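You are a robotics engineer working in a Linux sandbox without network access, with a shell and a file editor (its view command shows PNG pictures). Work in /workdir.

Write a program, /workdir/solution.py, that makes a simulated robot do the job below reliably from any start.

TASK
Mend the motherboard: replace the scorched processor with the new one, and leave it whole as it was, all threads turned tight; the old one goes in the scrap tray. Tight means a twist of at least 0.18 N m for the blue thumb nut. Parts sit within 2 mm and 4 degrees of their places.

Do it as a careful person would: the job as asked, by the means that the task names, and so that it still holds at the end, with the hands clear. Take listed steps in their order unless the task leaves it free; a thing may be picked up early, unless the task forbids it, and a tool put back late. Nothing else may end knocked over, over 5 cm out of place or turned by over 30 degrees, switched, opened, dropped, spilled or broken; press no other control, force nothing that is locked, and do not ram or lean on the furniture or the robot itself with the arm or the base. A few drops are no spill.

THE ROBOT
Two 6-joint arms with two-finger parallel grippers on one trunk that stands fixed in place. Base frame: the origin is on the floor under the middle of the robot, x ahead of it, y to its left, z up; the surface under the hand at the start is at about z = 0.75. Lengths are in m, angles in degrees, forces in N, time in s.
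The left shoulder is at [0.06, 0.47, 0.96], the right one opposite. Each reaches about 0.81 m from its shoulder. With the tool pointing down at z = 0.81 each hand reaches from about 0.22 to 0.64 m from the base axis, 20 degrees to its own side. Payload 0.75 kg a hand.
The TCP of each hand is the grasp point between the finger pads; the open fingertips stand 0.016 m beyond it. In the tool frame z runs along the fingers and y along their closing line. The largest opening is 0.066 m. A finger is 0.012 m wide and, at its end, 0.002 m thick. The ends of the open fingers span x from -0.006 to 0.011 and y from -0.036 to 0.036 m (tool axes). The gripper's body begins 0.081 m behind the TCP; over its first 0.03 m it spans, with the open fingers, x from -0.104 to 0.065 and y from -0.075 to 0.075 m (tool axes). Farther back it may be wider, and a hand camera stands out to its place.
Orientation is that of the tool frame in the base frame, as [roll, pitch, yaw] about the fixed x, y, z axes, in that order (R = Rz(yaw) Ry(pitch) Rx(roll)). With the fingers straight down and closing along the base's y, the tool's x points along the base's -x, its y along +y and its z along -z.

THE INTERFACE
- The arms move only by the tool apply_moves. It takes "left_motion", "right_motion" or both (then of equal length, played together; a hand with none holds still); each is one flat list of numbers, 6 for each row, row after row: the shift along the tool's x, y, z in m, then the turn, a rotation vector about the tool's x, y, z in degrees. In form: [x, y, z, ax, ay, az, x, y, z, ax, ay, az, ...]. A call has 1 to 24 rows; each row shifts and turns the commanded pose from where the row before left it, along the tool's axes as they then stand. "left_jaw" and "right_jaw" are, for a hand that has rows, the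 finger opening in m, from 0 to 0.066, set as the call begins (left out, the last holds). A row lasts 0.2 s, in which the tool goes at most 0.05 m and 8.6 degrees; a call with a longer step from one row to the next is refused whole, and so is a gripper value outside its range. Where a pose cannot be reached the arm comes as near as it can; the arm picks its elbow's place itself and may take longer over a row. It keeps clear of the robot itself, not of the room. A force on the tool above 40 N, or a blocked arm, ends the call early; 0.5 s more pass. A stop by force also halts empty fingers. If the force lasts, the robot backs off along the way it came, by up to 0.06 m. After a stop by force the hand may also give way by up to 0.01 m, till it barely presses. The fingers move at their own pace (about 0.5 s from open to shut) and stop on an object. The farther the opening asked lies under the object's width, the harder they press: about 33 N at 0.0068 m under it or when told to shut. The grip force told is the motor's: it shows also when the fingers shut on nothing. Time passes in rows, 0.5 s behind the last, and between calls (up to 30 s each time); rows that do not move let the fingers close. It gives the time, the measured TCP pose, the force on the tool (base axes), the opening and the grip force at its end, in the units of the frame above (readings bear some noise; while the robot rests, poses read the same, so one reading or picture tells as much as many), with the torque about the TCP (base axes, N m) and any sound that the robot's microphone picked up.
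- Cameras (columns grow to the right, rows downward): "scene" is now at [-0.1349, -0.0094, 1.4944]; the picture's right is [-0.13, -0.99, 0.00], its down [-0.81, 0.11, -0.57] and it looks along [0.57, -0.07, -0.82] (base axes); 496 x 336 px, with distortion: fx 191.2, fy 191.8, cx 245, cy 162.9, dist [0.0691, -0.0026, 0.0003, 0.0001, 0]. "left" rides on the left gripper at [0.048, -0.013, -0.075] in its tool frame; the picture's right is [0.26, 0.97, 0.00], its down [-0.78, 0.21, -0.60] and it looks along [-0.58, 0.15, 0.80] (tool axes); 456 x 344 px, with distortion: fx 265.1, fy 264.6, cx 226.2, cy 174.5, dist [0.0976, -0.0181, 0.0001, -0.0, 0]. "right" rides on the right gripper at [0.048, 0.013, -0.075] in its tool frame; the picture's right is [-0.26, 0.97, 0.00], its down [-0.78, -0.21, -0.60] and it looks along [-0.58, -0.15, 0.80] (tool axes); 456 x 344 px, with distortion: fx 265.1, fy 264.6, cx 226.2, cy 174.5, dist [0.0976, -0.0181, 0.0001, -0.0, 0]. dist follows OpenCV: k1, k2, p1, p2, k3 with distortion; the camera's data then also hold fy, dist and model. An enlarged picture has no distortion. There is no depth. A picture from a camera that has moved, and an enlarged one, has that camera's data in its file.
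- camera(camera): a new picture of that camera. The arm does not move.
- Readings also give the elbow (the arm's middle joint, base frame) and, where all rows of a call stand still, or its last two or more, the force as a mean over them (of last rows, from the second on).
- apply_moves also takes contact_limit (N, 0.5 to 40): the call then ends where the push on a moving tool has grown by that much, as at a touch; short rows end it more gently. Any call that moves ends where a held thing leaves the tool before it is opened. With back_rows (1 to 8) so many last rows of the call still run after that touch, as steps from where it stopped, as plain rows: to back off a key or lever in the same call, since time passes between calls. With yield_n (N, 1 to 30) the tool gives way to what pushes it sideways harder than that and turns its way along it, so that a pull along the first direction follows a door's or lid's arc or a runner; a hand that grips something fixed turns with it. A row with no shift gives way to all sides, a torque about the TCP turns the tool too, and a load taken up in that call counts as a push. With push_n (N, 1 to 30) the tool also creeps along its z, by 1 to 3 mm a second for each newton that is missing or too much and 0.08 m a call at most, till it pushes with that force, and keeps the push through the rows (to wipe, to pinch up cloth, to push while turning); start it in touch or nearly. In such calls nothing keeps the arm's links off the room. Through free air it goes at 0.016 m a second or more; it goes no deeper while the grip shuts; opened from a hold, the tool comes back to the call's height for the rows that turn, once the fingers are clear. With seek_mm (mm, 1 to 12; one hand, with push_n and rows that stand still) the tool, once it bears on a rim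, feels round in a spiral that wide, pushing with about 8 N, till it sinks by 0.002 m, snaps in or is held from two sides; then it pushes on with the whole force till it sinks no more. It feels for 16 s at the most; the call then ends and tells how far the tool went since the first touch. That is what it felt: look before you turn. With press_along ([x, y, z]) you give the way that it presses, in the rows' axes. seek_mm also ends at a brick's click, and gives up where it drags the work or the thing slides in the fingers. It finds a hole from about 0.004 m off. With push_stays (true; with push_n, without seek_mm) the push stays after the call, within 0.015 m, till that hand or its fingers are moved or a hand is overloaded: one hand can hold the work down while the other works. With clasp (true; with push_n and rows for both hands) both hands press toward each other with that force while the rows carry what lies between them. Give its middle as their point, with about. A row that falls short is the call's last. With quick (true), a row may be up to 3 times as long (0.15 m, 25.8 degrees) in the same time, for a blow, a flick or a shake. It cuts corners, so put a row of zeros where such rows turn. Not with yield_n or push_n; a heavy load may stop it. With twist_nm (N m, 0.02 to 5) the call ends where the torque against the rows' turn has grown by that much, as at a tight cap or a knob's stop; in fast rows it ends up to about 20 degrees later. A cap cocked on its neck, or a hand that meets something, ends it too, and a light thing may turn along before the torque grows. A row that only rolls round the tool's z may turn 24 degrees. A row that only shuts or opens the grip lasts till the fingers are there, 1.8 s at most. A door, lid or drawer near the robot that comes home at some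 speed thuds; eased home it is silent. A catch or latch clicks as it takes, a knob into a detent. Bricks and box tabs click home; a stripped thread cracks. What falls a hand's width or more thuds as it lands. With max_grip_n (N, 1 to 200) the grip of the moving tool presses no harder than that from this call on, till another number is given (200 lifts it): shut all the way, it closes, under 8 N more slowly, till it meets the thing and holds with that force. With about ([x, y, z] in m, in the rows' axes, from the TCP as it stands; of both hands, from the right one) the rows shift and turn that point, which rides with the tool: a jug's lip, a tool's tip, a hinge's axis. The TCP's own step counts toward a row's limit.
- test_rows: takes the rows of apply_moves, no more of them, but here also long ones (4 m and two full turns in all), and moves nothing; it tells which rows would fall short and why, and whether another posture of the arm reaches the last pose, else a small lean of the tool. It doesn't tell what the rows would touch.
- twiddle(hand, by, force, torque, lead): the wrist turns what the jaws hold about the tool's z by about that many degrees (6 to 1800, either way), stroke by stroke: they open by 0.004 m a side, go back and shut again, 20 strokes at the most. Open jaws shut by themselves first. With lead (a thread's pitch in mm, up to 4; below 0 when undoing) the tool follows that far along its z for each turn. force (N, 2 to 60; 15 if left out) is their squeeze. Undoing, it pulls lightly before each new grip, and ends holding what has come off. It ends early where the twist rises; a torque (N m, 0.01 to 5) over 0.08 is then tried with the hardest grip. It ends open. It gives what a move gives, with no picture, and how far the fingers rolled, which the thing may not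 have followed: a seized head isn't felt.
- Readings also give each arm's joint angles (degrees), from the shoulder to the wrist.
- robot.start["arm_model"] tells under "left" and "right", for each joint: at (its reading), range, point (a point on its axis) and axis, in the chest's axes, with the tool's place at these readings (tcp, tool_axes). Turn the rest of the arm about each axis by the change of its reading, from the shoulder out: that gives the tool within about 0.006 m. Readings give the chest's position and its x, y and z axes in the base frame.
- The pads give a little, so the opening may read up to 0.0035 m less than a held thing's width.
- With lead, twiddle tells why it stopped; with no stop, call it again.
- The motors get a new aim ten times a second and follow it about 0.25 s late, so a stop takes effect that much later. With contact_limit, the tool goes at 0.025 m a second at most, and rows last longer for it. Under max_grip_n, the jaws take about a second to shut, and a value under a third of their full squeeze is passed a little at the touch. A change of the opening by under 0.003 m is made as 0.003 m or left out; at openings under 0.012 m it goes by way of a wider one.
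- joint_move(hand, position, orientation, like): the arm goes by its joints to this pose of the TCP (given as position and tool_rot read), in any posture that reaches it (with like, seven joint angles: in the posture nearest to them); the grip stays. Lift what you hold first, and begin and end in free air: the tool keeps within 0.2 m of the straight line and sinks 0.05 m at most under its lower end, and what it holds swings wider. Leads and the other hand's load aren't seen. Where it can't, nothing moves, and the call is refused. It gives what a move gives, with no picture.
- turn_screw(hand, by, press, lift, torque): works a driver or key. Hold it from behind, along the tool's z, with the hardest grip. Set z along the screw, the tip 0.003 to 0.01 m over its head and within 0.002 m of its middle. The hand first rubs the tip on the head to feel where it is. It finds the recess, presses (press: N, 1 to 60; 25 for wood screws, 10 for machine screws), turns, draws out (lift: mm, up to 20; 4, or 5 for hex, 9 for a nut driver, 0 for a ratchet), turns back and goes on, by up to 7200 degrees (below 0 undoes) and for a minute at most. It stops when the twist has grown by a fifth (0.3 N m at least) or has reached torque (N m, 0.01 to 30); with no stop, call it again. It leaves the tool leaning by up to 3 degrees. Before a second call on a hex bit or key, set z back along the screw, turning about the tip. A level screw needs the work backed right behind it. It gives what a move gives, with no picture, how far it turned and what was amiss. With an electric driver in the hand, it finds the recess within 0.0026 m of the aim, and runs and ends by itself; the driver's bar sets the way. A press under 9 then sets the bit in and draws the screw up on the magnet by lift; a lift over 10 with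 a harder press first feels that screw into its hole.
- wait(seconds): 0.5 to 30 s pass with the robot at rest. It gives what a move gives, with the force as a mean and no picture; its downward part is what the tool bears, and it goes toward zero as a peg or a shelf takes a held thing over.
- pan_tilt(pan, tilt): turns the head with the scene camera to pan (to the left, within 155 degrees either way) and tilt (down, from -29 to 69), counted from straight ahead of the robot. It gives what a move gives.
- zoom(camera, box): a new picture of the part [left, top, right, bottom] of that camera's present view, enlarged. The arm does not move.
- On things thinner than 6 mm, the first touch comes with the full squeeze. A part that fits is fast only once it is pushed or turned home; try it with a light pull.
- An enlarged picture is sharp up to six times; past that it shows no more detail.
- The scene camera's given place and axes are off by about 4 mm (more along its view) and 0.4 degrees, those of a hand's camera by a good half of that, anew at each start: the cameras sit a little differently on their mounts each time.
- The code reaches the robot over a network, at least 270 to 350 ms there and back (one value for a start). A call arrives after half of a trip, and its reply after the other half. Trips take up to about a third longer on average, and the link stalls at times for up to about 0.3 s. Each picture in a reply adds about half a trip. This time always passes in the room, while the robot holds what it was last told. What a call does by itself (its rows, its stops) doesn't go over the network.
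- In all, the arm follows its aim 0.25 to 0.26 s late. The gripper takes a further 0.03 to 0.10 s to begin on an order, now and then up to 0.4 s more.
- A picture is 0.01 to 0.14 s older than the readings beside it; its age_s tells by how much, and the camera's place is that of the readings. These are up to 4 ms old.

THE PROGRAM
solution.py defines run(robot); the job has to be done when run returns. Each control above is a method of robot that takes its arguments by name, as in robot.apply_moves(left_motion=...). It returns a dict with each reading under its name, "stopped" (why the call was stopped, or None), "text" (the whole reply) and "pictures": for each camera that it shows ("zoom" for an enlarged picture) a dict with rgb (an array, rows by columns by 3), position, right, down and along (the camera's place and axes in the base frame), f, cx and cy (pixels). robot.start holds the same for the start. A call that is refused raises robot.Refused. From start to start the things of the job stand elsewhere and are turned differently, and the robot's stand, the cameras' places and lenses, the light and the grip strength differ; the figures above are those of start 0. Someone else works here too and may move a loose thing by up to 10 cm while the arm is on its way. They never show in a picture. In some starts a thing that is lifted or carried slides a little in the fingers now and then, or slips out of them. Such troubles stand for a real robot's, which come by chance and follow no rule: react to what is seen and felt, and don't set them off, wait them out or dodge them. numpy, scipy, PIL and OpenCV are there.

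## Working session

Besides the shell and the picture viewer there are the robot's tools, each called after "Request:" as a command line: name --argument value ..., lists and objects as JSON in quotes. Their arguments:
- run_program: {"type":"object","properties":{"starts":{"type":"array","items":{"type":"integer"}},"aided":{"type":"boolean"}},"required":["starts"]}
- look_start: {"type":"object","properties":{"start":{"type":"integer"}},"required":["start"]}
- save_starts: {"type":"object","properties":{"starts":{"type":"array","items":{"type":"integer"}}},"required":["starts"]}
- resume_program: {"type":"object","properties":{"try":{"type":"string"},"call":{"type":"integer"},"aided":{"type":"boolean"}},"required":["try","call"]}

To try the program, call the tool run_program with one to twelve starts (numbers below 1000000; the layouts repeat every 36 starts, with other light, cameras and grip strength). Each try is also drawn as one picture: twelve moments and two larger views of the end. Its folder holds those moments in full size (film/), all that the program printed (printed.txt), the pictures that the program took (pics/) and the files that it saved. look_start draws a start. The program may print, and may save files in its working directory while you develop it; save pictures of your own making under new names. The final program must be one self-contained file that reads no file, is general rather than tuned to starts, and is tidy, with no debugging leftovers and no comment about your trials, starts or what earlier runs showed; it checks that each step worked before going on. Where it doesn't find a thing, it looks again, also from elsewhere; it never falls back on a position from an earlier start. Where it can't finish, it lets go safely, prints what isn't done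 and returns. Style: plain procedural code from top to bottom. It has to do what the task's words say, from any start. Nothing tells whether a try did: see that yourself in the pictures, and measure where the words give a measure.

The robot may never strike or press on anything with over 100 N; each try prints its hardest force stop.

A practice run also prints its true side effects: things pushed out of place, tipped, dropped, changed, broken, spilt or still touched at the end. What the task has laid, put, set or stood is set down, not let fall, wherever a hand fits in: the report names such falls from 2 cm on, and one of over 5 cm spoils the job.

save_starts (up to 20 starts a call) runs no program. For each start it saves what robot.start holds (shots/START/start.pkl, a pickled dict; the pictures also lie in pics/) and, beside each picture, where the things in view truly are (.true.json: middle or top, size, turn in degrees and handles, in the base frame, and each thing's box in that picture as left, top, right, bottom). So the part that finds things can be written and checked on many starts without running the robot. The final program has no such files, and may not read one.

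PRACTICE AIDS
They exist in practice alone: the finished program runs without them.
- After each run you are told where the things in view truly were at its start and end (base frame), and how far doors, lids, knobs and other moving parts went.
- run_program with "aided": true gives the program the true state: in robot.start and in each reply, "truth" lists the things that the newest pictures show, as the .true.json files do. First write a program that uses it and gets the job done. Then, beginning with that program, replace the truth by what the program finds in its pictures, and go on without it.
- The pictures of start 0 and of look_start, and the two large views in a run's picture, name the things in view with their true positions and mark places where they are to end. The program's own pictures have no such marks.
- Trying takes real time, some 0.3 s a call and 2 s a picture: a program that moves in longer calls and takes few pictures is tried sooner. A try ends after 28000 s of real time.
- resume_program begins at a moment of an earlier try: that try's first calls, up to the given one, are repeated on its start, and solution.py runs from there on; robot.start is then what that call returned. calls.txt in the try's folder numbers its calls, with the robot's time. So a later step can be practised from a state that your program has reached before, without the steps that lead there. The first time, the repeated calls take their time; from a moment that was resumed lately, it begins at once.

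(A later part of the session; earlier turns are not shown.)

Request:
run_program --starts '[1]' --aided true

```text
start 1: the program ran to its end; ended at 10 s after 12 calls; force stops 0; side effects: none; picture: runs/004_start1/film.png
truly, at the start (base frame, m): returned motherboard middle [0.428, -0.093, 0.772], turned -79.0 degrees; new processor middle [0.479, 0.147, 0.762], turned 70.0 degrees; heat sink middle [0.433, -0.092, 0.797], turned -79.0 degrees; blue thumb nut middle [0.42, -0.027, 0.794], turned -79.0 degrees; blue thumb nut middle [0.445, -0.157, 0.794], turned -79.0 degrees; scrap tray top [0.494, -0.322, 0.754], turned -71.0 degrees; processor holder middle [0.425, 0.15, 0.76], turned -87.0 degrees; scrap tray middle [0.494, -0.322, 0.761], turned -71.0 degrees; processor change leaflet middle [0.699, -0.069, 0.883], turned -91.0 degrees
truly, at the end (base frame, m): returned motherboard middle [0.428, -0.093, 0.772], turned -79.0 degrees; new processor middle [0.479, 0.147, 0.762], turned 70.0 degrees; heat sink middle [0.433, -0.092, 0.797], turned -79.0 degrees; blue thumb nut middle [0.42, -0.027, 0.794], turned -79.0 degrees; blue thumb nut middle [0.445, -0.157, 0.794], turned -79.0 degrees; scrap tray top [0.494, -0.322, 0.754], turned -71.0 degrees; scrap tray middle [0.494, -0.322, 0.761], turned -71.0 degrees
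 0.0, 1.0]]
head pan, tilt: [-4.0, 44.9]
dict_keys([])
3.66 times; it has an f, cx and cy of its own
{'position': array([-0.1249, -0.0057,  1.5083]), 'right': array([-0.0689, -0.9976,  0.    ]), 'down': array([-0.7043,  0.0486, -0.7082]), 'along': array([ 0.7065, -0.0488, -0.706 ]), 'f': 915.7, 'cx': 244.2, 'cy': 290.1, 'age_s': 0.028, 'rgb': (331, 496, 3)}
6.81 times; it has an f, cx and cy of its own
{'position': array([-0.1249, -0.0057,  1.5083]), 'right': array([-0.0689, -0.9976,  0.    ]), 'down': array([-0.7043,  0.0486, -0.7082]), 'along': array([ 0.7065, -0.0488, -0.706 ]), 'f': 1701.2, 'cx': 410.4, 'cy': 472.1, 'age_s': 0.035, 'rgb': (331, 496, 3)}
6.81 times; it has an f, cx and cy of its own
{'position': array([-0.1249, -0.0057,  1.5083]), 'right': array([-0.0689, -0.9976,  0.    ]), 'down': array([-0.7043,  0.0486, -0.7082]), 'along': array([ 0.7065, -0.0488, -0.706 ]), 'f': 1701.2, 'cx': 64.8, 'cy': 485.4, 'age_s': 0.03, 'rgb': (331, 496, 3)}
6.78 times; it has an f, cx and cy of its own
{'position': array([-0.1249, -0.0057,  1.5083]), 'right': array([-0.0689, -0.9976,  0.    ]), 'down': array([-0.7043,  0.0486, -0.7082]), 'along': array([ 0.7065, -0.0488, -0.706 ]), 'f': 1695.5, 'cx': 396.5, 'cy': 282.6, 'age_s': 0.038, 'rgb': (331, 496, 3)}
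6.77 times; it has an f, cx and cy of its own
{'position': array([-0.1249, -0.0057,  1.5083]), 'right': array([-0.0689, -0.9976,  0.    ]), 'down': array([-0.7043,  0.0486, -0.7082]), 'along': array([ 0.7065, -0.0488, -0.706 ]), 'f': 1692.7, 'cx': 79.2, 'cy': 295.9, 'age_s': 0.022, 'rgb': (331, 496, 3)}
5.95 times; it has an f, cx and cy of its own
{'position': array([-0.1249, -0.0057,  1.5083]), 'right': array([-0.0689, -0.9976,  0.    ]), 'down': array([-0.7043,  0.0486, -0.7082]), 'along': array([ 0.7065, -0.0488, -0.706 ]), 'f': 1487.3, 'cx': 170.8, 'cy': -36.3, 'age_s': 0.047, 'rgb': (331, 496, 3)}
6.80 times; it has an f, cx and cy of its own
{'position': array([-0.1249, -0.0057,  1.5083]), 'right': array([-0.0689, -0.9976,  0.    ]), 'down': array([-0.7043,  0.0486, -0.7082]), 'along': array([ 0.7065, -0.0488, -0.706 ]), 'f': 1698.3, 'cx': 611.9, 'cy': -108.3, 'age_s': 0.051, 'rgb': (331, 496, 3)}
6.78 times; it has an f, cx and cy of its own
{'position': array([-0.1249, -0.0057,  1.5083]), 'right': array([-0.0689, -0.9976,  0.    ]), 'down': array([-0.7043,  0.0486, -0.7082]), 'along': array([ 0.7065, -0.0488, -0.706 ]), 'f': 1695.5, 'cx': -215.8, 'cy': 33.0, 'age_s': 0.033, 'rgb': (331, 496, 3)}
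```

```bash
cd /workdir; ls runs/004_start1 runs/004_start1/*/; head -60 runs/004_start1/printed.txt; cat runs/004_start1/calls.txt; cat > mont.py <<'E'
import sys,cv2,numpy as np
def mont(files,out,cols=2,scale=1.0):
    ims=[cv2.imread(f) if isinstance(f,str) else f for f in files]
    ims=[cv2.resize(i,None,fx=scale,fy=scale,interpolation=cv2.INTER_CUBIC if scale>1 else cv2.INTER_AREA) for i in ims]
    h=max(i.shape[0] for i in ims);w=max(i.shape[1] for i in ims)
    rows=(len(ims)+cols-1)//cols
    M=np.zeros((rows*h,cols*w,3),np.uint8)
    for k,i in enumerate(ims):
        M[k//cols*h:k//cols*h+i.shape[0],k%cols*w:k%cols*w+i.shape[1]]=i
        if isinstance(files[k],str): cv2.putText(M,'/'.join([files[k].split('/')[-3] if len(files[k].split('/'))>2 else '',files[k].split('/')[-1]]),(k%cols*w+3,k//cols*h+12),0,0.4,(0,255,0),1)
    cv2.imwrite(out,M)
if __name__=='__main__':
    mont(sys.argv[4:],sys.argv[1],int(sys.argv[2]),float(sys.argv[3]))
E
python3 mont.py pics/m1.png 2 1.6 $(ls runs/004_start1/pics/*zoom*.png | head -5 | tail -4);python3 mont.py pics/m2.png 2 1.6 $(ls runs/004_start1/pics/*zoom*.png | head -1)  $(ls runs/004_start1/pics/*zoom*.png | tail -3)
```

```text
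runs/004_start1:
calls.txt
film
film.png
pics
printed.txt
solution.py

runs/004_start1/film/:
00_0s.png
01_0s.png
02_6s.png
03_6s.png
04_6s.png
05_6s.png
06_6s.png
07_6s.png
08_6s.png
09_6s.png
10_10s.png
11_10s.png

runs/004_start1/pics/:
000_left.json
000_left.png
000_right.json
000_right.png
000_scene.json
000_scene.png
005_scene.json
005_scene.png
006_zoom.json
006_zoom.png
007_zoom.json
007_zoom.png
008_zoom.json
008_zoom.png
009_zoom.json
009_zoom.png
010_zoom.json
010_zoom.png
011_zoom.json
011_zoom.png
012_zoom.json
012_zoom.png
013_zoom.json
013_zoom.png
time_s: 2.4
left_position: [0.2511, 0.5492, 1.0481]
left_tool_rot: [-179.7, -0.7, -180.0]
left_ft_force: [7.1, 2.7, 4.8]
left_ft_torque: [-0.21, 0.27, 0.05]
left_grip_width: 0.0659
left_grip_force: 0.0
left_joint angles: [-22.5, -28.4, 0.0, 119.3, 0.0, 90.0, -22.6]
left_elbow: [-0.024, 0.4351, 1.252]
right_position: [0.3406, -0.2413, 1.0697]
right_tool_rot: [-179.6, -0.7, -179.8]
right_ft_force: [2.3, 2.6, 2.3]
right_ft_torque: [-0.15, 0.05, -0.02]
right_grip_width: 0.0659
right_grip_force: 0.0
right_joint angles: [39.1, 1.0, 0.0, 86.9, 0.1, 92.8, 38.9]
right_elbow: [0.11, -0.429, 1.259]
chest position: [-0.0, 0.0002, 0.96]
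chest axes: [[1.0, 0.0001, 0.0], [-0.0001, 1.0, 0.0], [0.0, 0.0, 1.0]]
head pan, tilt: [-12.8, 44.3]
time_s: 4.6
left_position: [0.2508, 0.5491, 1.0477]
left_tool_rot: [-179.7, -0.7, -180.0]
left_ft_force: [6.1, 2.5, 4.6]
left_ft_torque: [-0.22, 0.27, -0.02]
left_grip_width: 0.0659
left_grip_force: 0.1
left_joint angles: [-22.5, -28.5, 0.0, 119.4, 0.0, 89.9, -22.6]
left_elbow: [-0.024, 0.4351, 1.252]
right_position: [0.2501, -0.5495, 1.0475]
right_tool_rot: [179.6, -1.0, -179.9]
right_ft_force: [6.8, -2.0, 4.2]
right_ft_torque: [0.15, 0.26, -0.02]
right_grip_width: 0.0659
right_grip_force: 0.0
right_joint angles: [-22.6, -28.4, 0.0, 119.3, -0.1, 90.1, -22.8]
right_elbow: [-0.023, -0.435, 1.2519]
chest position: [-0.0, 0.0002, 0.96]
chest axes: [[1.0, 0.0, 0.0], [0.0, 1.0, 0.0], [0.0, 0.0, 1.0]]
head pan, tilt: [-12.8, 44.3]
time_s: 6.0
left_position: [0.2505, 0.5493, 1.0476]
left_tool_rot: [-179.7, -0.7, -180.0]
left_ft_force: [5.4, 2.5, 3.4]
left_ft_torque: [-0.13, 0.21, 0.03]
left_grip_width: 0.0659
left_grip_force: 0.0
left_joint angles: [-22.5, -28.5, 0.0, 119.4, 0.0, 89.9, -22.6]
left_elbow: [-0.024, 0.4351, 1.252]
right_position: [0.25, -0.5495, 1.0473]
right_tool_rot: [179.6, -1.0, -179.9]
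right_ft_force: [6.2, -1.3, 4.1]
right_ft_torque: [0.19, 0.18, -0.03]
right_grip_width: 0.0659
right_grip_force: 0.1
right_joint angles: [-22.7, -28.4, 0.0, 119.4, -0.1, 90.1, -22.8]
right_elbow: [-0.023, -0.435, 1.2519]
chest position: [-0.0, 0.0002, 0.96]
chest axes: [[1.0, 0.0, 0.0], [0.0, 1.0, 0.0], [0.0, 0.0, 1.0]]
head pan, tilt: [-4.0, 44.9]
1 2.4 s joint_move
2 4.6 s joint_move
3 6.0 s pan_tilt
4 6.3 s camera
5 6.8 s zoom
6 7.3 s zoom
7 7.7 s zoom
8 8.2 s zoom
9 8.6 s zoom
10 9.1 s zoom
11 9.6 s zoom
12 10.1 s zoom
```

View /workdir/pics/m1.png

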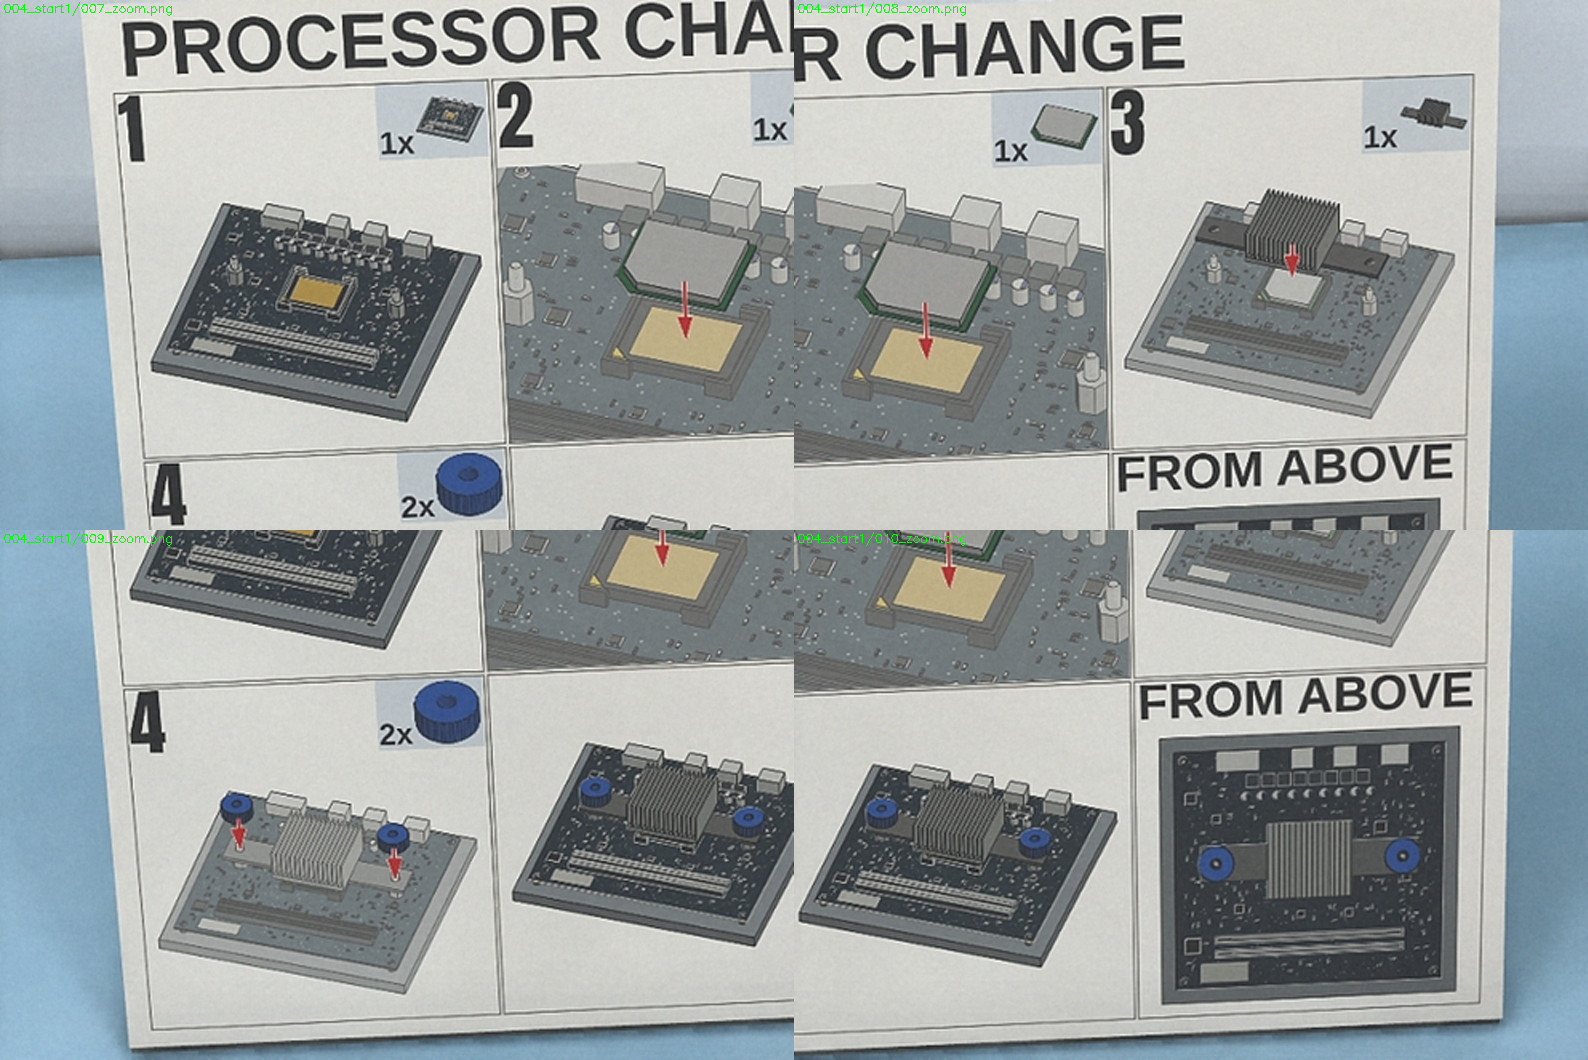

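View /workdir/pics/m2.png

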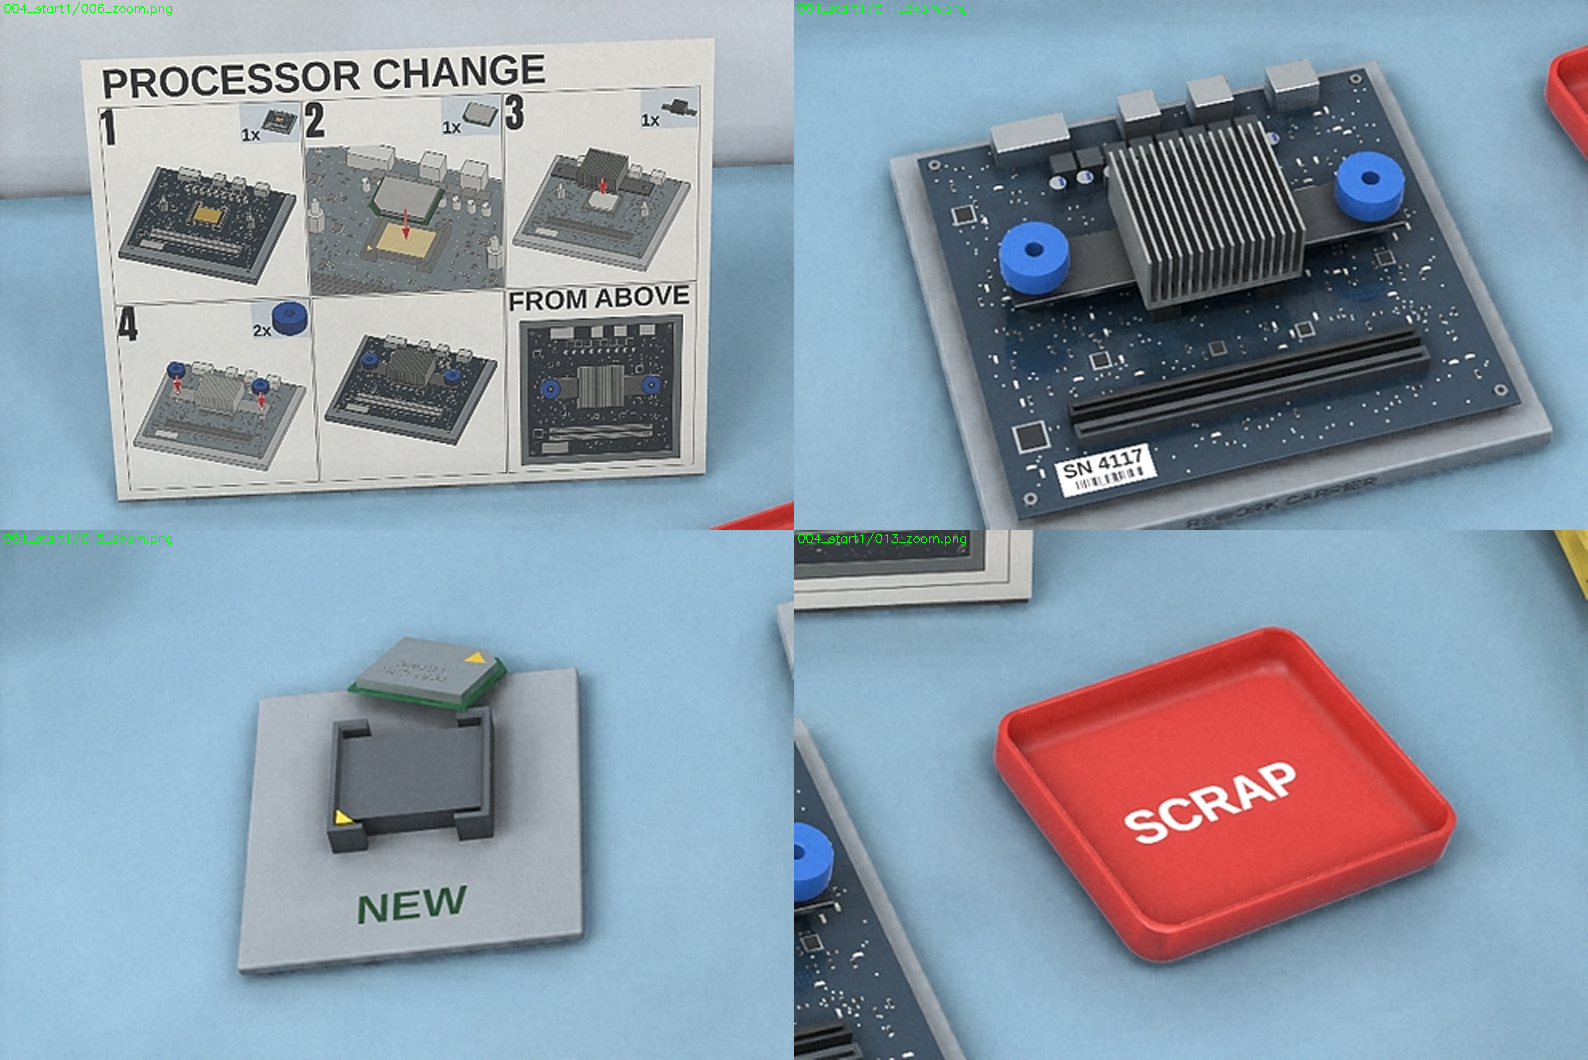

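```bash
cd /workdir; cat > reach.py <<'E'
import json,pickle,numpy as np
L={}
for s in range(36):
    T={}
    for c in ['scene','left','right']:
        for t in json.load(open(f'shots/{s}/pics/000_{c}.true.json'))['things']:
            T.setdefault(t['name'],t)
    d=pickle.load(open(f'shots/{s}/start.pkl','rb'))
    am=d['arm_model']
    P=np.array(am['left']['point']);Q=np.array(am['right']['point'])
    b=T['heat sink'];a=np.radians(b['yaw']);u=np.array([np.cos(a),np.sin(a)]);c=np.array(b['centre'][:2])
    pts={'nL':c-0.066*u,'c':c,'nR':c+0.066*u,'new':T['new processor']['centre'][:2],'tray':T['scrap tray'].get('top',T['scrap tray'].get('centre'))[:2]}
    L[s]=T
    print(s,P[1,:2],Q[1,:2],' '.join(f"{k}:{np.linalg.norm(v-P[1,:2]):.3f}/{np.linalg.norm(v-Q[1,:2]):.3f}{'*' if min(np.linalg.norm(v-P[1,:2]),np.linalg.norm(v-Q[1,:2]))>0.585 else ' '}" for k,v in pts.items()), [k for k in T if k not in('returned motherboard','new processor','heat sink','blue thumb nut','scrap tray','processor holder','processor change leaflet')])
print(np.linalg.norm(P[3]-P[1]),np.linalg.norm(P[5]-P[3]),np.linalg.norm(P[5]-am['left']['tcp']))
pickle.dump(L,open('layouts.pkl','wb'))
E
python3 reach.py
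```

```text
0 [0.06 0.47] [ 0.06 -0.47] nL:0.576/0.589  c:0.642/0.567  nR:0.708/0.553  new:0.458/0.811  tray:0.924/0.502  []
1 [0.06 0.47] [ 0.06 -0.47] nL:0.614/0.571  c:0.675/0.531  nR:0.736/0.497  new:0.529/0.746  tray:0.903/0.459  []
2 [0.06 0.47] [ 0.06 -0.47] nL:0.469/0.728  c:0.531/0.697  nR:0.595/0.670* new:0.416/0.936  tray:0.760/0.595* []
3 [0.06 0.47] [ 0.06 -0.47] nL:0.533/0.589  c:0.594/0.543  nR:0.656/0.501  new:0.415/0.708  tray:0.811/0.409  []
4 [0.06 0.47] [ 0.06 -0.47] nL:0.443/0.703  c:0.509/0.679  nR:0.575/0.660  new:0.453/0.890  tray:0.755/0.527  []
5 [0.06 0.47] [ 0.06 -0.47] nL:0.490/0.679  c:0.545/0.628  nR:0.602/0.580  new:0.475/0.824  tray:0.820/0.534  []
6 [0.06 0.47] [ 0.06 -0.47] nL:0.648/0.641* c:0.690/0.587* nR:0.736/0.536  new:0.446/0.814  tray:0.913/0.481  []
7 [0.06 0.47] [ 0.06 -0.47] nL:0.518/0.641  c:0.570/0.586  nR:0.624/0.533  new:0.416/0.809  tray:0.789/0.481  []
8 [0.06 0.47] [ 0.06 -0.47] nL:0.497/0.645  c:0.562/0.613  nR:0.627/0.587* new:0.392/0.829  tray:0.860/0.506  []
9 [0.06 0.47] [ 0.06 -0.47] nL:0.514/0.665  c:0.564/0.611  nR:0.618/0.559  new:0.438/0.811  tray:0.812/0.547  []
10 [0.06 0.47] [ 0.06 -0.47] nL:0.439/0.708  c:0.498/0.662  nR:0.558/0.619  new:0.502/0.970  tray:0.787/0.608* []
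11 [0.06 0.47] [ 0.06 -0.47] nL:0.696/0.626* c:0.752/0.593* nR:0.810/0.565  new:0.571/0.696  tray:0.965/0.532  []
12 [0.06 0.47] [ 0.06 -0.47] nL:0.514/0.650  c:0.577/0.617  nR:0.642/0.589* new:0.447/0.753  tray:0.804/0.497  []
13 [0.06 0.47] [ 0.06 -0.47] nL:0.587/0.631* c:0.616/0.567  nR:0.651/0.503  new:0.463/0.808  tray:0.877/0.509  []
14 [0.06 0.47] [ 0.06 -0.47] nL:0.554/0.627  c:0.613/0.583  nR:0.674/0.545  new:0.424/0.754  tray:0.835/0.475  []
15 [0.06 0.47] [ 0.06 -0.47] nL:0.522/0.653  c:0.566/0.594  nR:0.615/0.536  new:0.509/0.786  tray:0.835/0.480  []
16 [0.06 0.47] [ 0.06 -0.47] nL:0.546/0.635  c:0.589/0.574  nR:0.635/0.515  new:0.546/0.829  tray:0.861/0.552  []
17 [0.06 0.47] [ 0.06 -0.47] nL:0.527/0.686  c:0.562/0.623  nR:0.601/0.562  new:0.491/0.801  tray:0.834/0.455  []
18 [0.06 0.47] [ 0.06 -0.47] nL:0.516/0.722  c:0.531/0.657  nR:0.555/0.591  new:0.400/0.870  tray:0.811/0.544  []
19 [0.06 0.47] [ 0.06 -0.47] nL:0.491/0.658  c:0.540/0.600  nR:0.593/0.543  new:0.511/0.871  tray:0.795/0.562  []
20 [0.06 0.47] [ 0.06 -0.47] nL:0.454/0.701  c:0.500/0.642  nR:0.551/0.584  new:0.495/0.866  tray:0.755/0.567  ['yellow t-shirt', 'laundry tote']
21 [0.06 0.47] [ 0.06 -0.47] nL:0.583/0.754  c:0.600/0.690* nR:0.623/0.627* new:0.450/0.890  tray:0.835/0.563  []
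22 [0.06 0.47] [ 0.06 -0.47] nL:0.527/0.663  c:0.575/0.607  nR:0.627/0.553  new:0.432/0.729  tray:0.815/0.495  []
23 [0.06 0.47] [ 0.06 -0.47] nL:0.527/0.641  c:0.591/0.610* nR:0.656/0.585* new:0.506/0.804  tray:0.824/0.528  []
24 [0.06 0.47] [ 0.06 -0.47] nL:0.437/0.750  c:0.495/0.707  nR:0.555/0.669  new:0.384/0.857  tray:0.719/0.540  []
25 [0.06 0.47] [ 0.06 -0.47] nL:0.602/0.642* c:0.655/0.597* nR:0.711/0.556  new:0.546/0.749  tray:0.882/0.538  []
26 [0.06 0.47] [ 0.06 -0.47] nL:0.511/0.648  c:0.568/0.598  nR:0.626/0.552  new:0.413/0.784  tray:0.809/0.469  []
27 [0.06 0.47] [ 0.06 -0.47] nL:0.536/0.653  c:0.583/0.595  nR:0.633/0.540  new:0.526/0.872  tray:0.899/0.517  []
28 [0.06 0.47] [ 0.06 -0.47] nL:0.516/0.610  c:0.572/0.557  nR:0.631/0.507  new:0.435/0.820  tray:0.776/0.430  []
29 [0.06 0.47] [ 0.06 -0.47] nL:0.554/0.622  c:0.597/0.561  nR:0.643/0.502  new:0.534/0.827  tray:0.885/0.536  []
30 [0.06 0.47] [ 0.06 -0.47] nL:0.602/0.654* c:0.633/0.592* nR:0.669/0.530  new:0.488/0.836  tray:0.879/0.512  []
31 [0.06 0.47] [ 0.06 -0.47] nL:0.546/0.618  c:0.601/0.567  nR:0.657/0.519  new:0.447/0.868  tray:0.834/0.463  []
32 [0.06 0.47] [ 0.06 -0.47] nL:0.522/0.719  c:0.569/0.667  nR:0.620/0.617* new:0.467/0.827  tray:0.827/0.534  []
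33 [0.06 0.47] [ 0.06 -0.47] nL:0.463/0.749  c:0.489/0.685  nR:0.523/0.620  new:0.332/0.844  tray:0.719/0.507  []
34 [0.06 0.47] [ 0.06 -0.47] nL:0.552/0.570  c:0.611/0.520  nR:0.672/0.474  new:0.510/0.841  tray:0.892/0.528  []
35 [0.06 0.47] [ 0.06 -0.47] nL:0.529/0.651  c:0.573/0.591  nR:0.621/0.533  new:0.434/0.780  tray:0.826/0.494  []
0.30591072227040356 0.2999989999983333 0.19972375922758917
```

```bash
cd /workdir; python3 mont.py pics/m1.png 3 1.0 runs/004_start1/pics/005_scene.png $(for s in 2 3 4 5 6 11 16 21 24 28 33; do echo shots/$s/pics/000_scene.png; done)
```

```text
(no output)
```

View /workdir/pics/m1.png

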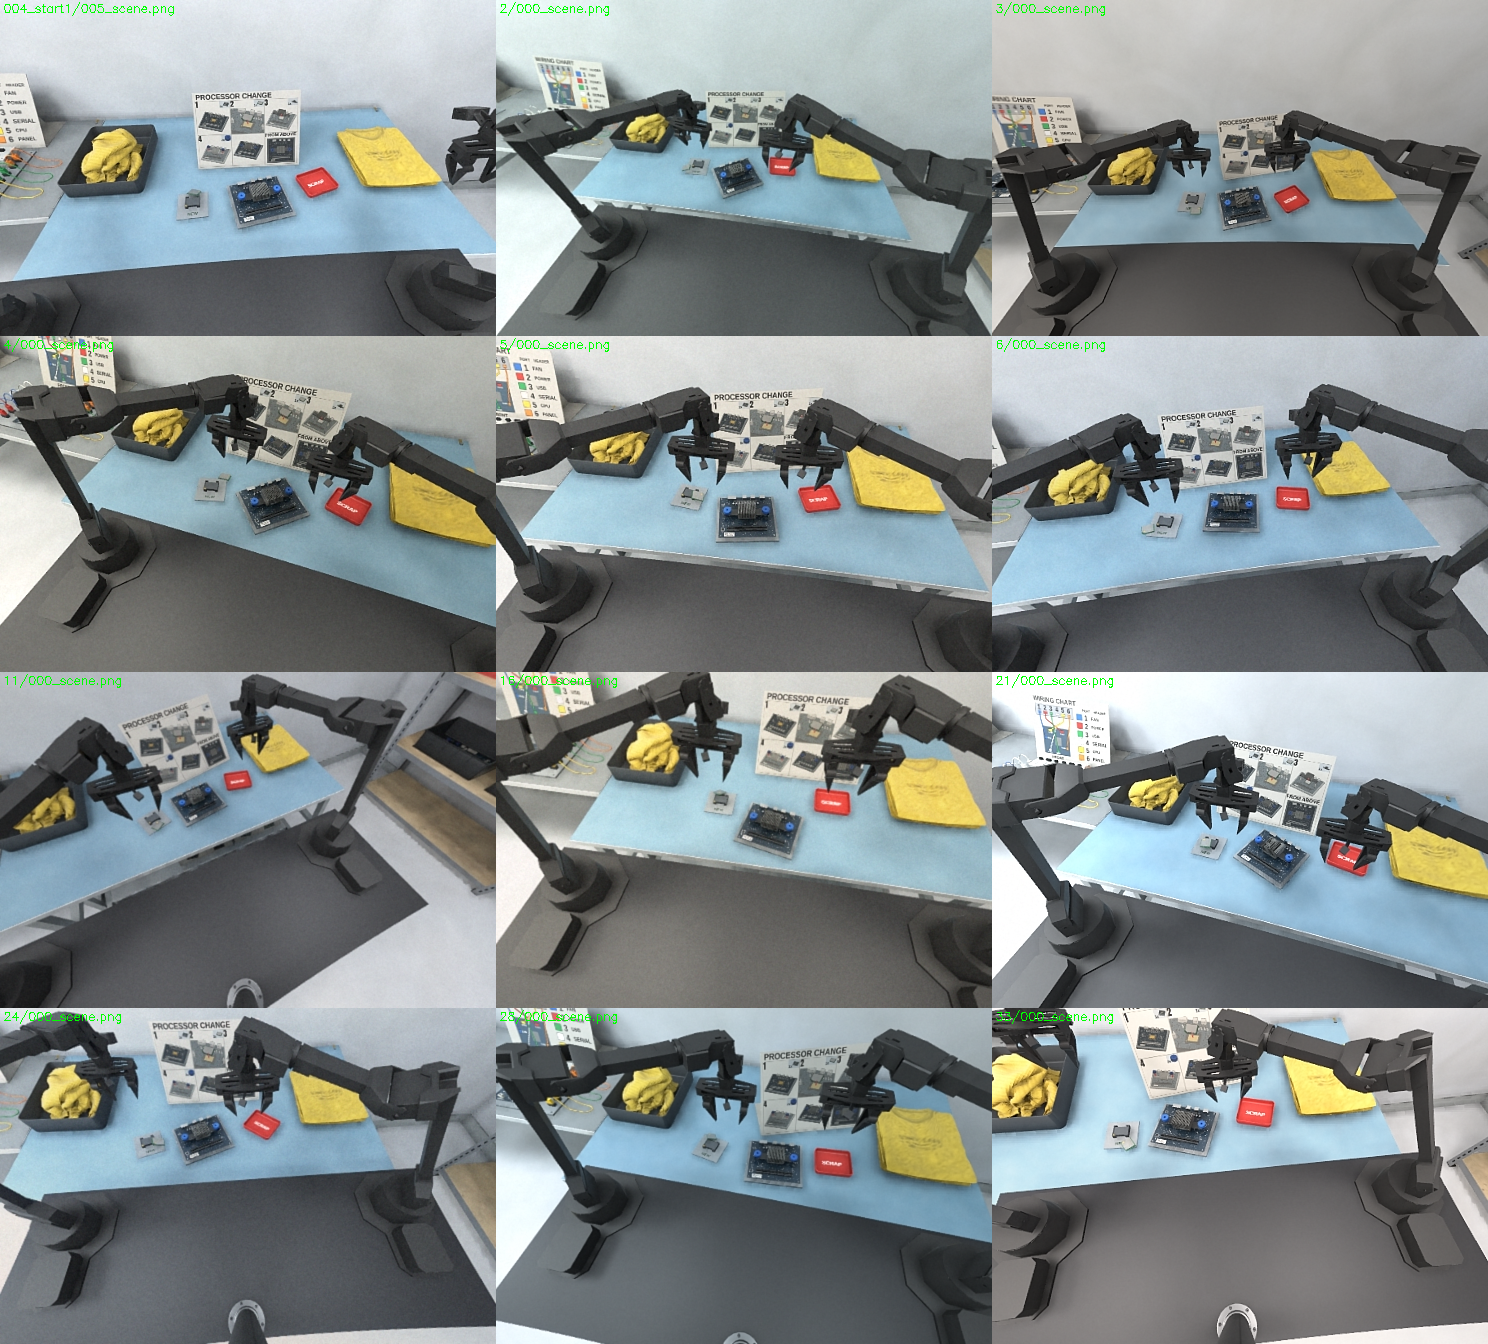

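```bash
cd /workdir; cat > solution.py <<'E'
import numpy as np, pickle, os, sys, time
from scipy.spatial.transform import Rotation as Rot
def run(robot):
    print(os.getcwd(), sys.version, os.cpu_count())
    log=[]
    def rec(tag,r):
        log.append((tag,r)); return r
    def show(tag,r,h='left'):
        print(tag,r['time_s'],r[h+'_position'],r[h+'_tool_rot'],r[h+'_ft_force'],r[h+'_joint angles'],r['stopped'])
    T={t['name']:t for t in robot.start['truth']} if isinstance(robot.start['truth'],list) else robot.start['truth']
    print(robot.start['truth'])
    r=robot.joint_move(hand='left',position=[0.25,0.55,1.05],orientation=[180,0,180])
    r=robot.joint_move(hand='right',position=[0.25,-0.55,1.05],orientation=[180,0,180])
    r=robot.pan_tilt(pan=12,tilt=52)
    r=rec('scene',robot.camera(camera='scene')); p=r['pictures']['scene']
    print(r.keys())
    def proj(P):
        d=np.array(P)-p['position']; z=d@p['along']
        return p['cx']+p['f']*(d@p['right'])/z, p['cy']+p['f']*(d@p['down'])/z
    c=np.array([0.404,0.122,0.772])
    u,v=proj(c);w=45
    rec('zoom',robot.zoom(camera='scene',box=[u-w,v-w,u+w,v+w]))
    rec('zoom',robot.zoom(camera='scene',box=[u-41,v-28,u+41,v+28]))
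    for pos,yaw in [((0.40,0.12,0.90),180),((0.40,0.12,0.86),180),((0.42,0.185,0.83),180),((0.385,0.06,0.83),180),((0.40,0.12,0.86),135),((0.40,0.12,0.86),90),((0.40,0.12,0.86),30),((0.40,0.12,0.86),-20),((0.40,0.12,0.86),-90),((0.40,0.12,0.86),-135),((0.36,0.12,0.84),180),((0.45,0.10,0.84),180)]:
        r=rec('move',robot.joint_move(hand='left',position=list(pos),orientation=[180,0,yaw])); show('jm',r)
        t=time.time()
        rec('left',robot.camera(camera='left'))
        print('pic',time.time()-t)
    rec('zoom',robot.zoom(camera='scene',box=[u-41,v-60,u+41,v+10]))
    for i in range(3):
        t=time.time()
        r=rec('move',robot.apply_moves(left_motion=[0]*6)); show('zero',r); print(r['pictures'].keys(),time.time()-t)
    print(r['text'])
    for i in range(5):
        r=rec('move',robot.apply_moves(left_motion=[0.001,0,0,0,0,0])); show('x+1',r)
    for i in range(5):
        r=rec('move',robot.apply_moves(left_motion=[-0.001,0,0,0,0,0])); show('x-1',r)
    for i in range(5):
        r=rec('move',robot.apply_moves(left_motion=[0,0,-0.001,0,0,0])); show('up',r)
    for i in range(5):
        r=rec('move',robot.apply_moves(left_motion=[0,0,0.001,0,0,0])); show('dn',r)
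    r=robot.joint_move(hand='left',position=[0.3,0.2,0.85],orientation=[180,0,0])
    for j in [0.066,0.05,0.038,0.024,0.0]:
        r=rec('move',robot.apply_moves(left_motion=[0]*6,left_jaw=j)); print(r['left_grip_width'],r['left_grip_force'])
        rec('left',robot.camera(camera='left'))
    rec('lzoom',robot.zoom(camera='left',box=[128,60,328,220]))
    rec('lzoom',robot.zoom(camera='left',box=[0,0,456,344]))
    print(robot.test_rows(left_motion=[0.3,0,0,0,0,0,0.3,0,0,0,0,0]))
    pickle.dump(log,open('log.pkl','wb'))
E
```

```text
(no output)
```

Request:
run_program --starts '[33]' --aided true

```text
start 33: the program ran to its end; ended at 69 s after 68 calls; force stops 1, the hardest at 40 N; side effects: none; picture: runs/005_start33/film.png
truly, at the start (base frame, m): returned motherboard middle [0.399, 0.124, 0.772], turned -108.0 degrees; new processor middle [0.356, 0.32, 0.759], turned -148.0 degrees; heat sink middle [0.404, 0.122, 0.797], turned -108.0 degrees; blue thumb nut middle [0.425, 0.185, 0.794], turned -108.0 degrees; blue thumb nut middle [0.384, 0.06, 0.794], turned -108.0 degrees; scrap tray top [0.443, -0.138, 0.754], turned -106.0 degrees; scrap tray middle [0.443, -0.138, 0.761], turned -106.0 degrees; processor holder middle [0.399, 0.344, 0.76], turned -92.0 degrees; processor change leaflet middle [0.678, 0.062, 0.883], turned -82.0 degrees
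truly, at the end (base frame, m): returned motherboard middle [0.399, 0.124, 0.772], turned -108.0 degrees; new processor middle [0.356, 0.32, 0.759], turned -148.0 degrees; heat sink middle [0.404, 0.122, 0.797], turned -108.0 degrees; blue thumb nut middle [0.384, 0.06, 0.794], turned -108.0 degrees; scrap tray top [0.443, -0.138, 0.754], turned -106.0 degrees; processor holder middle [0.399, 0.344, 0.76], turned -92.0 degrees; scrap tray middle [0.443, -0.138, 0.761], turned -106.0 degrees; processor change leaflet middle [0.678, 0.062, 0.883], turned -82.0 degrees; folded yellow t-shirt middle [0.577, -0.426, 0.779], turned -89.0 degrees
 44.8, 0.0, 64.1, 0.0, 72.4, 43.8] None
dn 53.1 [0.4458, 0.1024, 0.8343] [179.1, -0.9, -179.8] [-9.0, 7.6, -0.8] [43.6, 44.8, 0.0, 64.1, 0.0, 72.4, 43.8] None
dn 54.1 [0.4459, 0.1023, 0.8344] [179.1, -0.9, -179.8] [-8.4, 8.8, 0.7] [43.6, 44.8, 0.0, 64.0, 0.0, 72.4, 43.8] None
dn 55.1 [0.4461, 0.1022, 0.8344] [179.1, -0.9, -179.8] [-8.1, 7.9, 2.4] [43.6, 44.8, 0.0, 64.0, 0.0, 72.4, 43.8] None
dn 56.1 [0.4464, 0.1021, 0.834] [179.2, -0.8, -179.8] [-3.2, 2.8, 2.3] [43.6, 44.8, 0.0, 64.0, 0.0, 72.3, 43.8] None
dn 57.1 [0.4472, 0.1014, 0.834] [179.3, -0.6, -179.8] [0.4, -0.7, 2.9] [43.6, 44.9, 0.0, 64.0, 0.0, 72.1, 43.8] None
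0.0659 0.0
0.05 0.1
0.0381 0.0
0.024 0.0
0.0 25.4
{'stopped': None, 'text': 'left hand would fall short: row 2 (row 2: joint 2 at its end (1 is at the shoulder); short by 0.303 m and 0.0 degrees; no clear posture reaches the last pose from here)', 'left hand would fall short': 'row 2 (row 2: joint 2 at its end (1 is at the shoulder); short by 0.303 m and 0.0 degrees; no clear posture reaches the last pose from here)', 'truth': [{'name': 'returned motherboard', 'centre': [0.399, 0.124, 0.772], 'size': [0.21, 0.19, 0.044], 'yaw': -108.0, 'tilt': 0, 'foot_top_z': [0.75, 0.794]}, {'name': 'new processor', 'centre': [0.356, 0.32, 0.759], 'size': [0.045, 0.038, 0.005], 'yaw': -148.0, 'tilt': 0, 'foot_top_z': [0.757, 0.762]}, {'name': 'heat sink', 'centre': [0.404, 0.122, 0.797], 'size': [0.154, 0.054, 0.035], 'yaw': -108.0, 'tilt': 0, 'foot_top_z': [0.779, 0.814]}, {'name': 'blue thumb nut', 'centre': [0.425, 0.185, 0.794], 'size': [0.025, 0.025, 0.015], 'yaw': -108.0, 'tilt': 0, 'foot_top_z': [0.786, 0.801]}, {'name': 'blue thumb nut', 'centre': [0.384, 0.06, 0.794], 'size': [0.025, 0.025, 0.015], 'yaw': -108.0, 'tilt': 0, 'foot_top_z': [0.786, 0.801]}, {'name': 'scrap tray', 'top': [0.443, -0.138, 0.754], 'size': [0.124, 0.104], 'yaw': -106.0}, {'name': 'processor holder', 'centre': [0.399, 0.344, 0.76], 'size': [0.11, 0.11, 0.02], 'yaw': -92.0, 'tilt': 0, 'foot_top_z': [0.75, 0.77]}, {'name': 'scrap tray', 'centre': [0.443, -0.138, 0.761], 'size': [0.13, 0.11, 0.022], 'yaw': -106.0, 'tilt': 0, 'foot_top_z': [0.75, 0.772]}, {'name': 'processor change leaflet', 'centre': [0.678, 0.062, 0.883], 'size': [0.42, 0.193, 0.265], 'yaw': -82.0, 'tilt': 0, 'foot_top_z': [0.75, 1.015]}, {'name': 'folded yellow t-shirt', 'centre': [0.577, -0.426, 0.779], 'size': [0.286, 0.372, 0.02], 'yaw':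 -89.0, 'tilt': 0, 'foot_top_z': [0.77, 0.789]}], 'pictures': {}}
```

```bash
cd /workdir; R=runs/005_start33; ls $R; cut -c1-260 $R/printed.txt | grep -v "^right_\|^chest\|^head"; python3 - <<'E'
import pickle,mont,cv2
log=pickle.load(open('runs/005_start33/log.pkl','rb'))
ims=[r['pictures']['left']['rgb'][:,:,::-1] for t,r in log if t=='left']
mont.mont(ims[:12],'pics/m1.png',3,1.1)
mont.mont(ims[12:]+[r['pictures']['zoom']['rgb'][:,:,::-1] for t,r in log if t in('lzoom','zoom')],'pics/m2.png',4,0.9)
for t,r in log:
    if 'zoom' in t: print(r['text'],{k:(v if k!='rgb' else v.shape) for k,v in r['pictures']['zoom'].items() if k in('f','cx','cy','rgb')})
E
```

```text
calls.txt
film
film.png
log.pkl
pics
printed.txt
solution.py
/workdir/runs/005_start33 3.13.15 (main, Aug  5 2026, 12:25:43) [GCC 15.3.0] 2
[{'name': 'returned motherboard', 'centre': [0.399, 0.124, 0.772], 'size': [0.21, 0.19, 0.044], 'yaw': -108.0, 'tilt': 0, 'foot_top_z': [0.75, 0.794]}, {'name': 'new processor', 'centre': [0.356, 0.32, 0.759], 'size': [0.045, 0.038, 0.005], 'yaw': -148.0, 'til
dict_keys(['stopped', 'text', 'taken', 'truth', 'pictures'])
jm 9.3 [0.3956, 0.1238, 0.8935] [179.0, -0.9, 179.6] [-9.4, 9.0, 0.5] [45.9, 30.3, 0.0, 78.3, -0.1, 72.8, 45.5] None
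pic 0.9228894710540771
jm 10.8 [0.3984, 0.121, 0.8577] [179.5, -0.4, 179.7] [0.7, -0.9, 4.0] [45.9, 33.2, 0.0, 80.6, -0.1, 66.9, 45.6] None
pic 0.8241727352142334
jm 12.4 [0.4089, 0.1668, 0.8291] [-179.3, -0.3, 178.3] [6.3, -13.2, 6.3] [40.7, 31.1, 0.0, 90.4, 0.9, 58.3, 38.5] None
pic 0.8463573455810547
jm 14.2 [0.416, 0.1503, 0.83] [179.7, -0.7, 179.5] [11.0, -11.3, 0.6] [41.8, 34.3, 0.0, 84.5, 0.3, 62.0, 41.1] stopped (left hand): the force on the tool passed its limit at 40 N (the readings are from after the stop); the commanded pose is now the measured on
pic 1.1044340133666992
jm 16.1 [0.3957, 0.1246, 0.8452] [179.8, -2.0, 135.5] [-3.3, 3.1, -4.0] [45.9, 34.2, 0.0, 81.4, -0.1, 66.5, 1.3] None
pic 1.2521703243255615
jm 18.1 [0.3959, 0.1243, 0.846] [-178.8, -1.4, 90.2] [-1.8, 2.7, -3.6] [45.9, 34.2, 0.0, 81.3, -0.1, 66.4, -43.9] None
pic 0.8733983039855957
jm 20.2 [0.3959, 0.1242, 0.8465] [-178.1, 0.4, 30.3] [2.2, -1.9, -1.8] [45.9, 34.2, 0.0, 81.2, -0.1, 66.5, -103.8] None
pic 0.8496687412261963
jm 22.3 [0.3964, 0.1238, 0.8469] [-179.1, 1.6, -19.6] [0.8, -1.4, -1.6] [45.9, 34.2, 0.0, 81.2, -0.1, 66.5, -153.7] None
pic 1.1066031455993652
jm 27.4 [0.3967, 0.1227, 0.8478] [178.9, 1.0, -90.6] [5.1, -6.5, -0.4] [45.9, 34.1, 0.0, 81.1, 0.1, 66.3, 135.2] None
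pic 1.3899390697479248
jm 29.4 [0.3959, 0.1235, 0.8478] [178.2, 0.0, -134.8] [-4.2, 4.3, -3.3] [45.8, 34.1, 0.0, 81.1, 0.1, 66.6, 91.0] None
pic 0.7236347198486328
jm 31.4 [0.3571, 0.1236, 0.8249] [178.4, -1.3, -179.5] [9.7, -11.3, -4.9] [49.4, 31.8, 0.0, 90.1, 0.0, 60.1, 49.8] None
pic 0.831336498260498
jm 33.3 [0.4468, 0.1035, 0.8321] [179.3, -0.6, -179.6] [-11.9, 11.2, 0.8] [43.5, 44.6, 0.0, 64.8, 0.0, 71.5, 43.8] None
pic 0.9662265777587891
zero 35.2 [0.4472, 0.1031, 0.8324] [179.4, -0.6, -179.6] [-11.4, 11.4, 1.3] [43.5, 44.7, 0.0, 64.6, 0.0, 71.6, 43.8] None
dict_keys([]) 0.5386686325073242
zero 36.2 [0.4473, 0.103, 0.8324] [179.4, -0.6, -179.6] [-10.6, 10.5, 0.5] [43.5, 44.7, 0.0, 64.5, 0.0, 71.6, 43.8] None
dict_keys([]) 0.5090463161468506
zero 37.2 [0.447, 0.1026, 0.8326] [179.4, -0.6, -179.6] [-10.1, 10.8, 0.8] [43.5, 44.8, 0.0, 64.5, 0.0, 71.6, 43.8] None
dict_keys([]) 0.5244059562683105
time_s: 37.2
left_position: [0.447, 0.1026, 0.8326]
left_tool_rot: [179.4, -0.6, -179.6]
left_ft_force: [-10.1, 10.8, 0.8]
left_mean force: [-10.21, 9.68, 1.21]
left_ft_torque: [-0.2, -0.2, 0.03]
left_grip_width: 0.0659
left_grip_force: 0.0
left_joint angles: [43.5, 44.8, 0.0, 64.5, 0.0, 71.6, 43.8]
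left_elbow: [0.2441, 0.296, 1.131]
left joints allow a turn about the tool's z of: [210.0, -130.0]
stops so far: 1, the hardest at 40 N
x+1 38.2 [0.4471, 0.1026, 0.8326] [179.4, -0.6, -179.6] [-9.4, 8.8, 1.7] [43.5, 44.8, 0.0, 64.5, 0.0, 71.6, 43.8] None
x+1 39.1 [0.4471, 0.1026, 0.8325] [179.4, -0.6, -179.6] [-0.3, -1.1, 2.3] [43.5, 44.8, 0.0, 64.5, 0.0, 71.6, 43.8] None
x+1 40.1 [0.4469, 0.1025, 0.8324] [179.4, -0.6, -179.6] [4.6, -3.9, 2.4] [43.5, 44.8, 0.0, 64.5, 0.0, 71.6, 43.8] None
x+1 41.1 [0.4447, 0.1031, 0.8303] [179.2, -0.8, -179.8] [7.6, -7.0, 1.1] [43.6, 44.8, 0.0, 64.9, 0.0, 71.5, 43.8] None
x+1 42.1 [0.4446, 0.1033, 0.8299] [179.2, -0.8, -179.8] [13.4, -11.0, 2.6] [43.6, 44.7, 0.0, 65.1, 0.0, 71.3, 43.8] None
x-1 43.1 [0.4445, 0.1033, 0.83] [179.2, -0.8, -179.8] [0.0, -0.4, 1.6] [43.6, 44.7, 0.0, 65.2, 0.0, 71.3, 43.8] None
x-1 44.1 [0.4445, 0.1033, 0.83] [179.2, -0.8, -179.8] [-5.0, 3.7, 0.8] [43.6, 44.7, 0.0, 65.2, 0.0, 71.3, 43.8] None
x-1 45.1 [0.4445, 0.1033, 0.83] [179.2, -0.8, -179.8] [-9.1, 8.5, -0.3] [43.6, 44.7, 0.0, 65.1, 0.0, 71.3, 43.8] None
x-1 46.1 [0.4449, 0.103, 0.8308] [179.2, -0.7, -179.8] [-11.0, 10.3, -0.5] [43.6, 44.7, 0.0, 65.0, 0.0, 71.5, 43.8] None
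x-1 47.1 [0.4457, 0.1023, 0.8318] [179.3, -0.6, -179.8] [-12.5, 11.6, 0.6] [43.6, 44.7, 0.0, 64.7, 0.0, 71.6, 43.8] None
up 48.1 [0.4463, 0.1016, 0.8332] [179.3, -0.6, -179.8] [-12.8, 11.7, -0.4] [43.6, 44.8, 0.0, 64.3, 0.0, 71.9, 43.8] None
up 49.1 [0.4464, 0.1017, 0.8338] [179.3, -0.7, -179.8] [-11.4, 11.2, -0.5] [43.6, 44.8, 0.0, 64.2, 0.0, 72.1, 43.8] None
up 50.1 [0.4464, 0.1018, 0.8339] [179.2, -0.7, -179.8] [-10.3, 10.0, 0.1] [43.6, 44.8, 0.0, 64.2, 0.0, 72.1, 43.8] None
up 51.1 [0.4464, 0.1018, 0.8339] [179.2, -0.7, -179.8] [-5.8, 4.0, -0.7] [43.6, 44.8, 0.0, 64.1, 0.0, 72.2, 43.8] None
up 52.1 [0.4457, 0.1024, 0.8342] [179.1, -0.9, -179.8] [-9.9, 8.8, -0.6] [43.6, 44.8, 0.0, 64.1, 0.0, 72.4, 43.8] None
dn 53.1 [0.4458, 0.1024, 0.8343] [179.1, -0.9, -179.8] [-9.0, 7.6, -0.8] [43.6, 44.8, 0.0, 64.1, 0.0, 72.4, 43.8] None
dn 54.1 [0.4459, 0.1023, 0.8344] [179.1, -0.9, -179.8] [-8.4, 8.8, 0.7] [43.6, 44.8, 0.0, 64.0, 0.0, 72.4, 43.8] None
dn 55.1 [0.4461, 0.1022, 0.8344] [179.1, -0.9, -179.8] [-8.1, 7.9, 2.4] [43.6, 44.8, 0.0, 64.0, 0.0, 72.4, 43.8] None
dn 56.1 [0.4464, 0.1021, 0.834] [179.2, -0.8, -179.8] [-3.2, 2.8, 2.3] [43.6, 44.8, 0.0, 64.0, 0.0, 72.3, 43.8] None
dn 57.1 [0.4472, 0.1014, 0.834] [179.3, -0.6, -179.8] [0.4, -0.7, 2.9] [43.6, 44.9, 0.0, 64.0, 0.0, 72.1, 43.8] None
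0.0659 0.0
0.05 0.1
0.0381 0.0
0.024 0.0
0.0 25.4
{'stopped': None, 'text': 'left hand would fall short: row 2 (row 2: joint 2 at its end (1 is at the shoulder); short by 0.303 m and 0.0 degrees; no clear posture reaches the last pose from here)', 'left hand would fall short': 'row 2 (row 2: joint 2 at its en
3.69 times; it has an f, cx and cy of its own {'f': 903.5, 'cx': 240.6, 'cy': 148.0, 'rgb': (331, 496, 3)}
5.93 times; it has an f, cx and cy of its own {'f': 1450.6, 'cx': 236.1, 'cy': 137.6, 'rgb': (331, 496, 3)}
4.75 times; it has an f, cx and cy of its own {'f': 1162.8, 'cx': 238.4, 'cy': 261.1, 'rgb': (331, 496, 3)}
2.19 times; it has an f, cx and cy of its own {'f': 581.2, 'cx': 224.1, 'cy': 247.2, 'rgb': (347, 456, 3)}
1.04 times; it has an f, cx and cy of its own {'f': 276.3, 'cx': 226.3, 'cy': 175.6, 'rgb': (347, 456, 3)}
```

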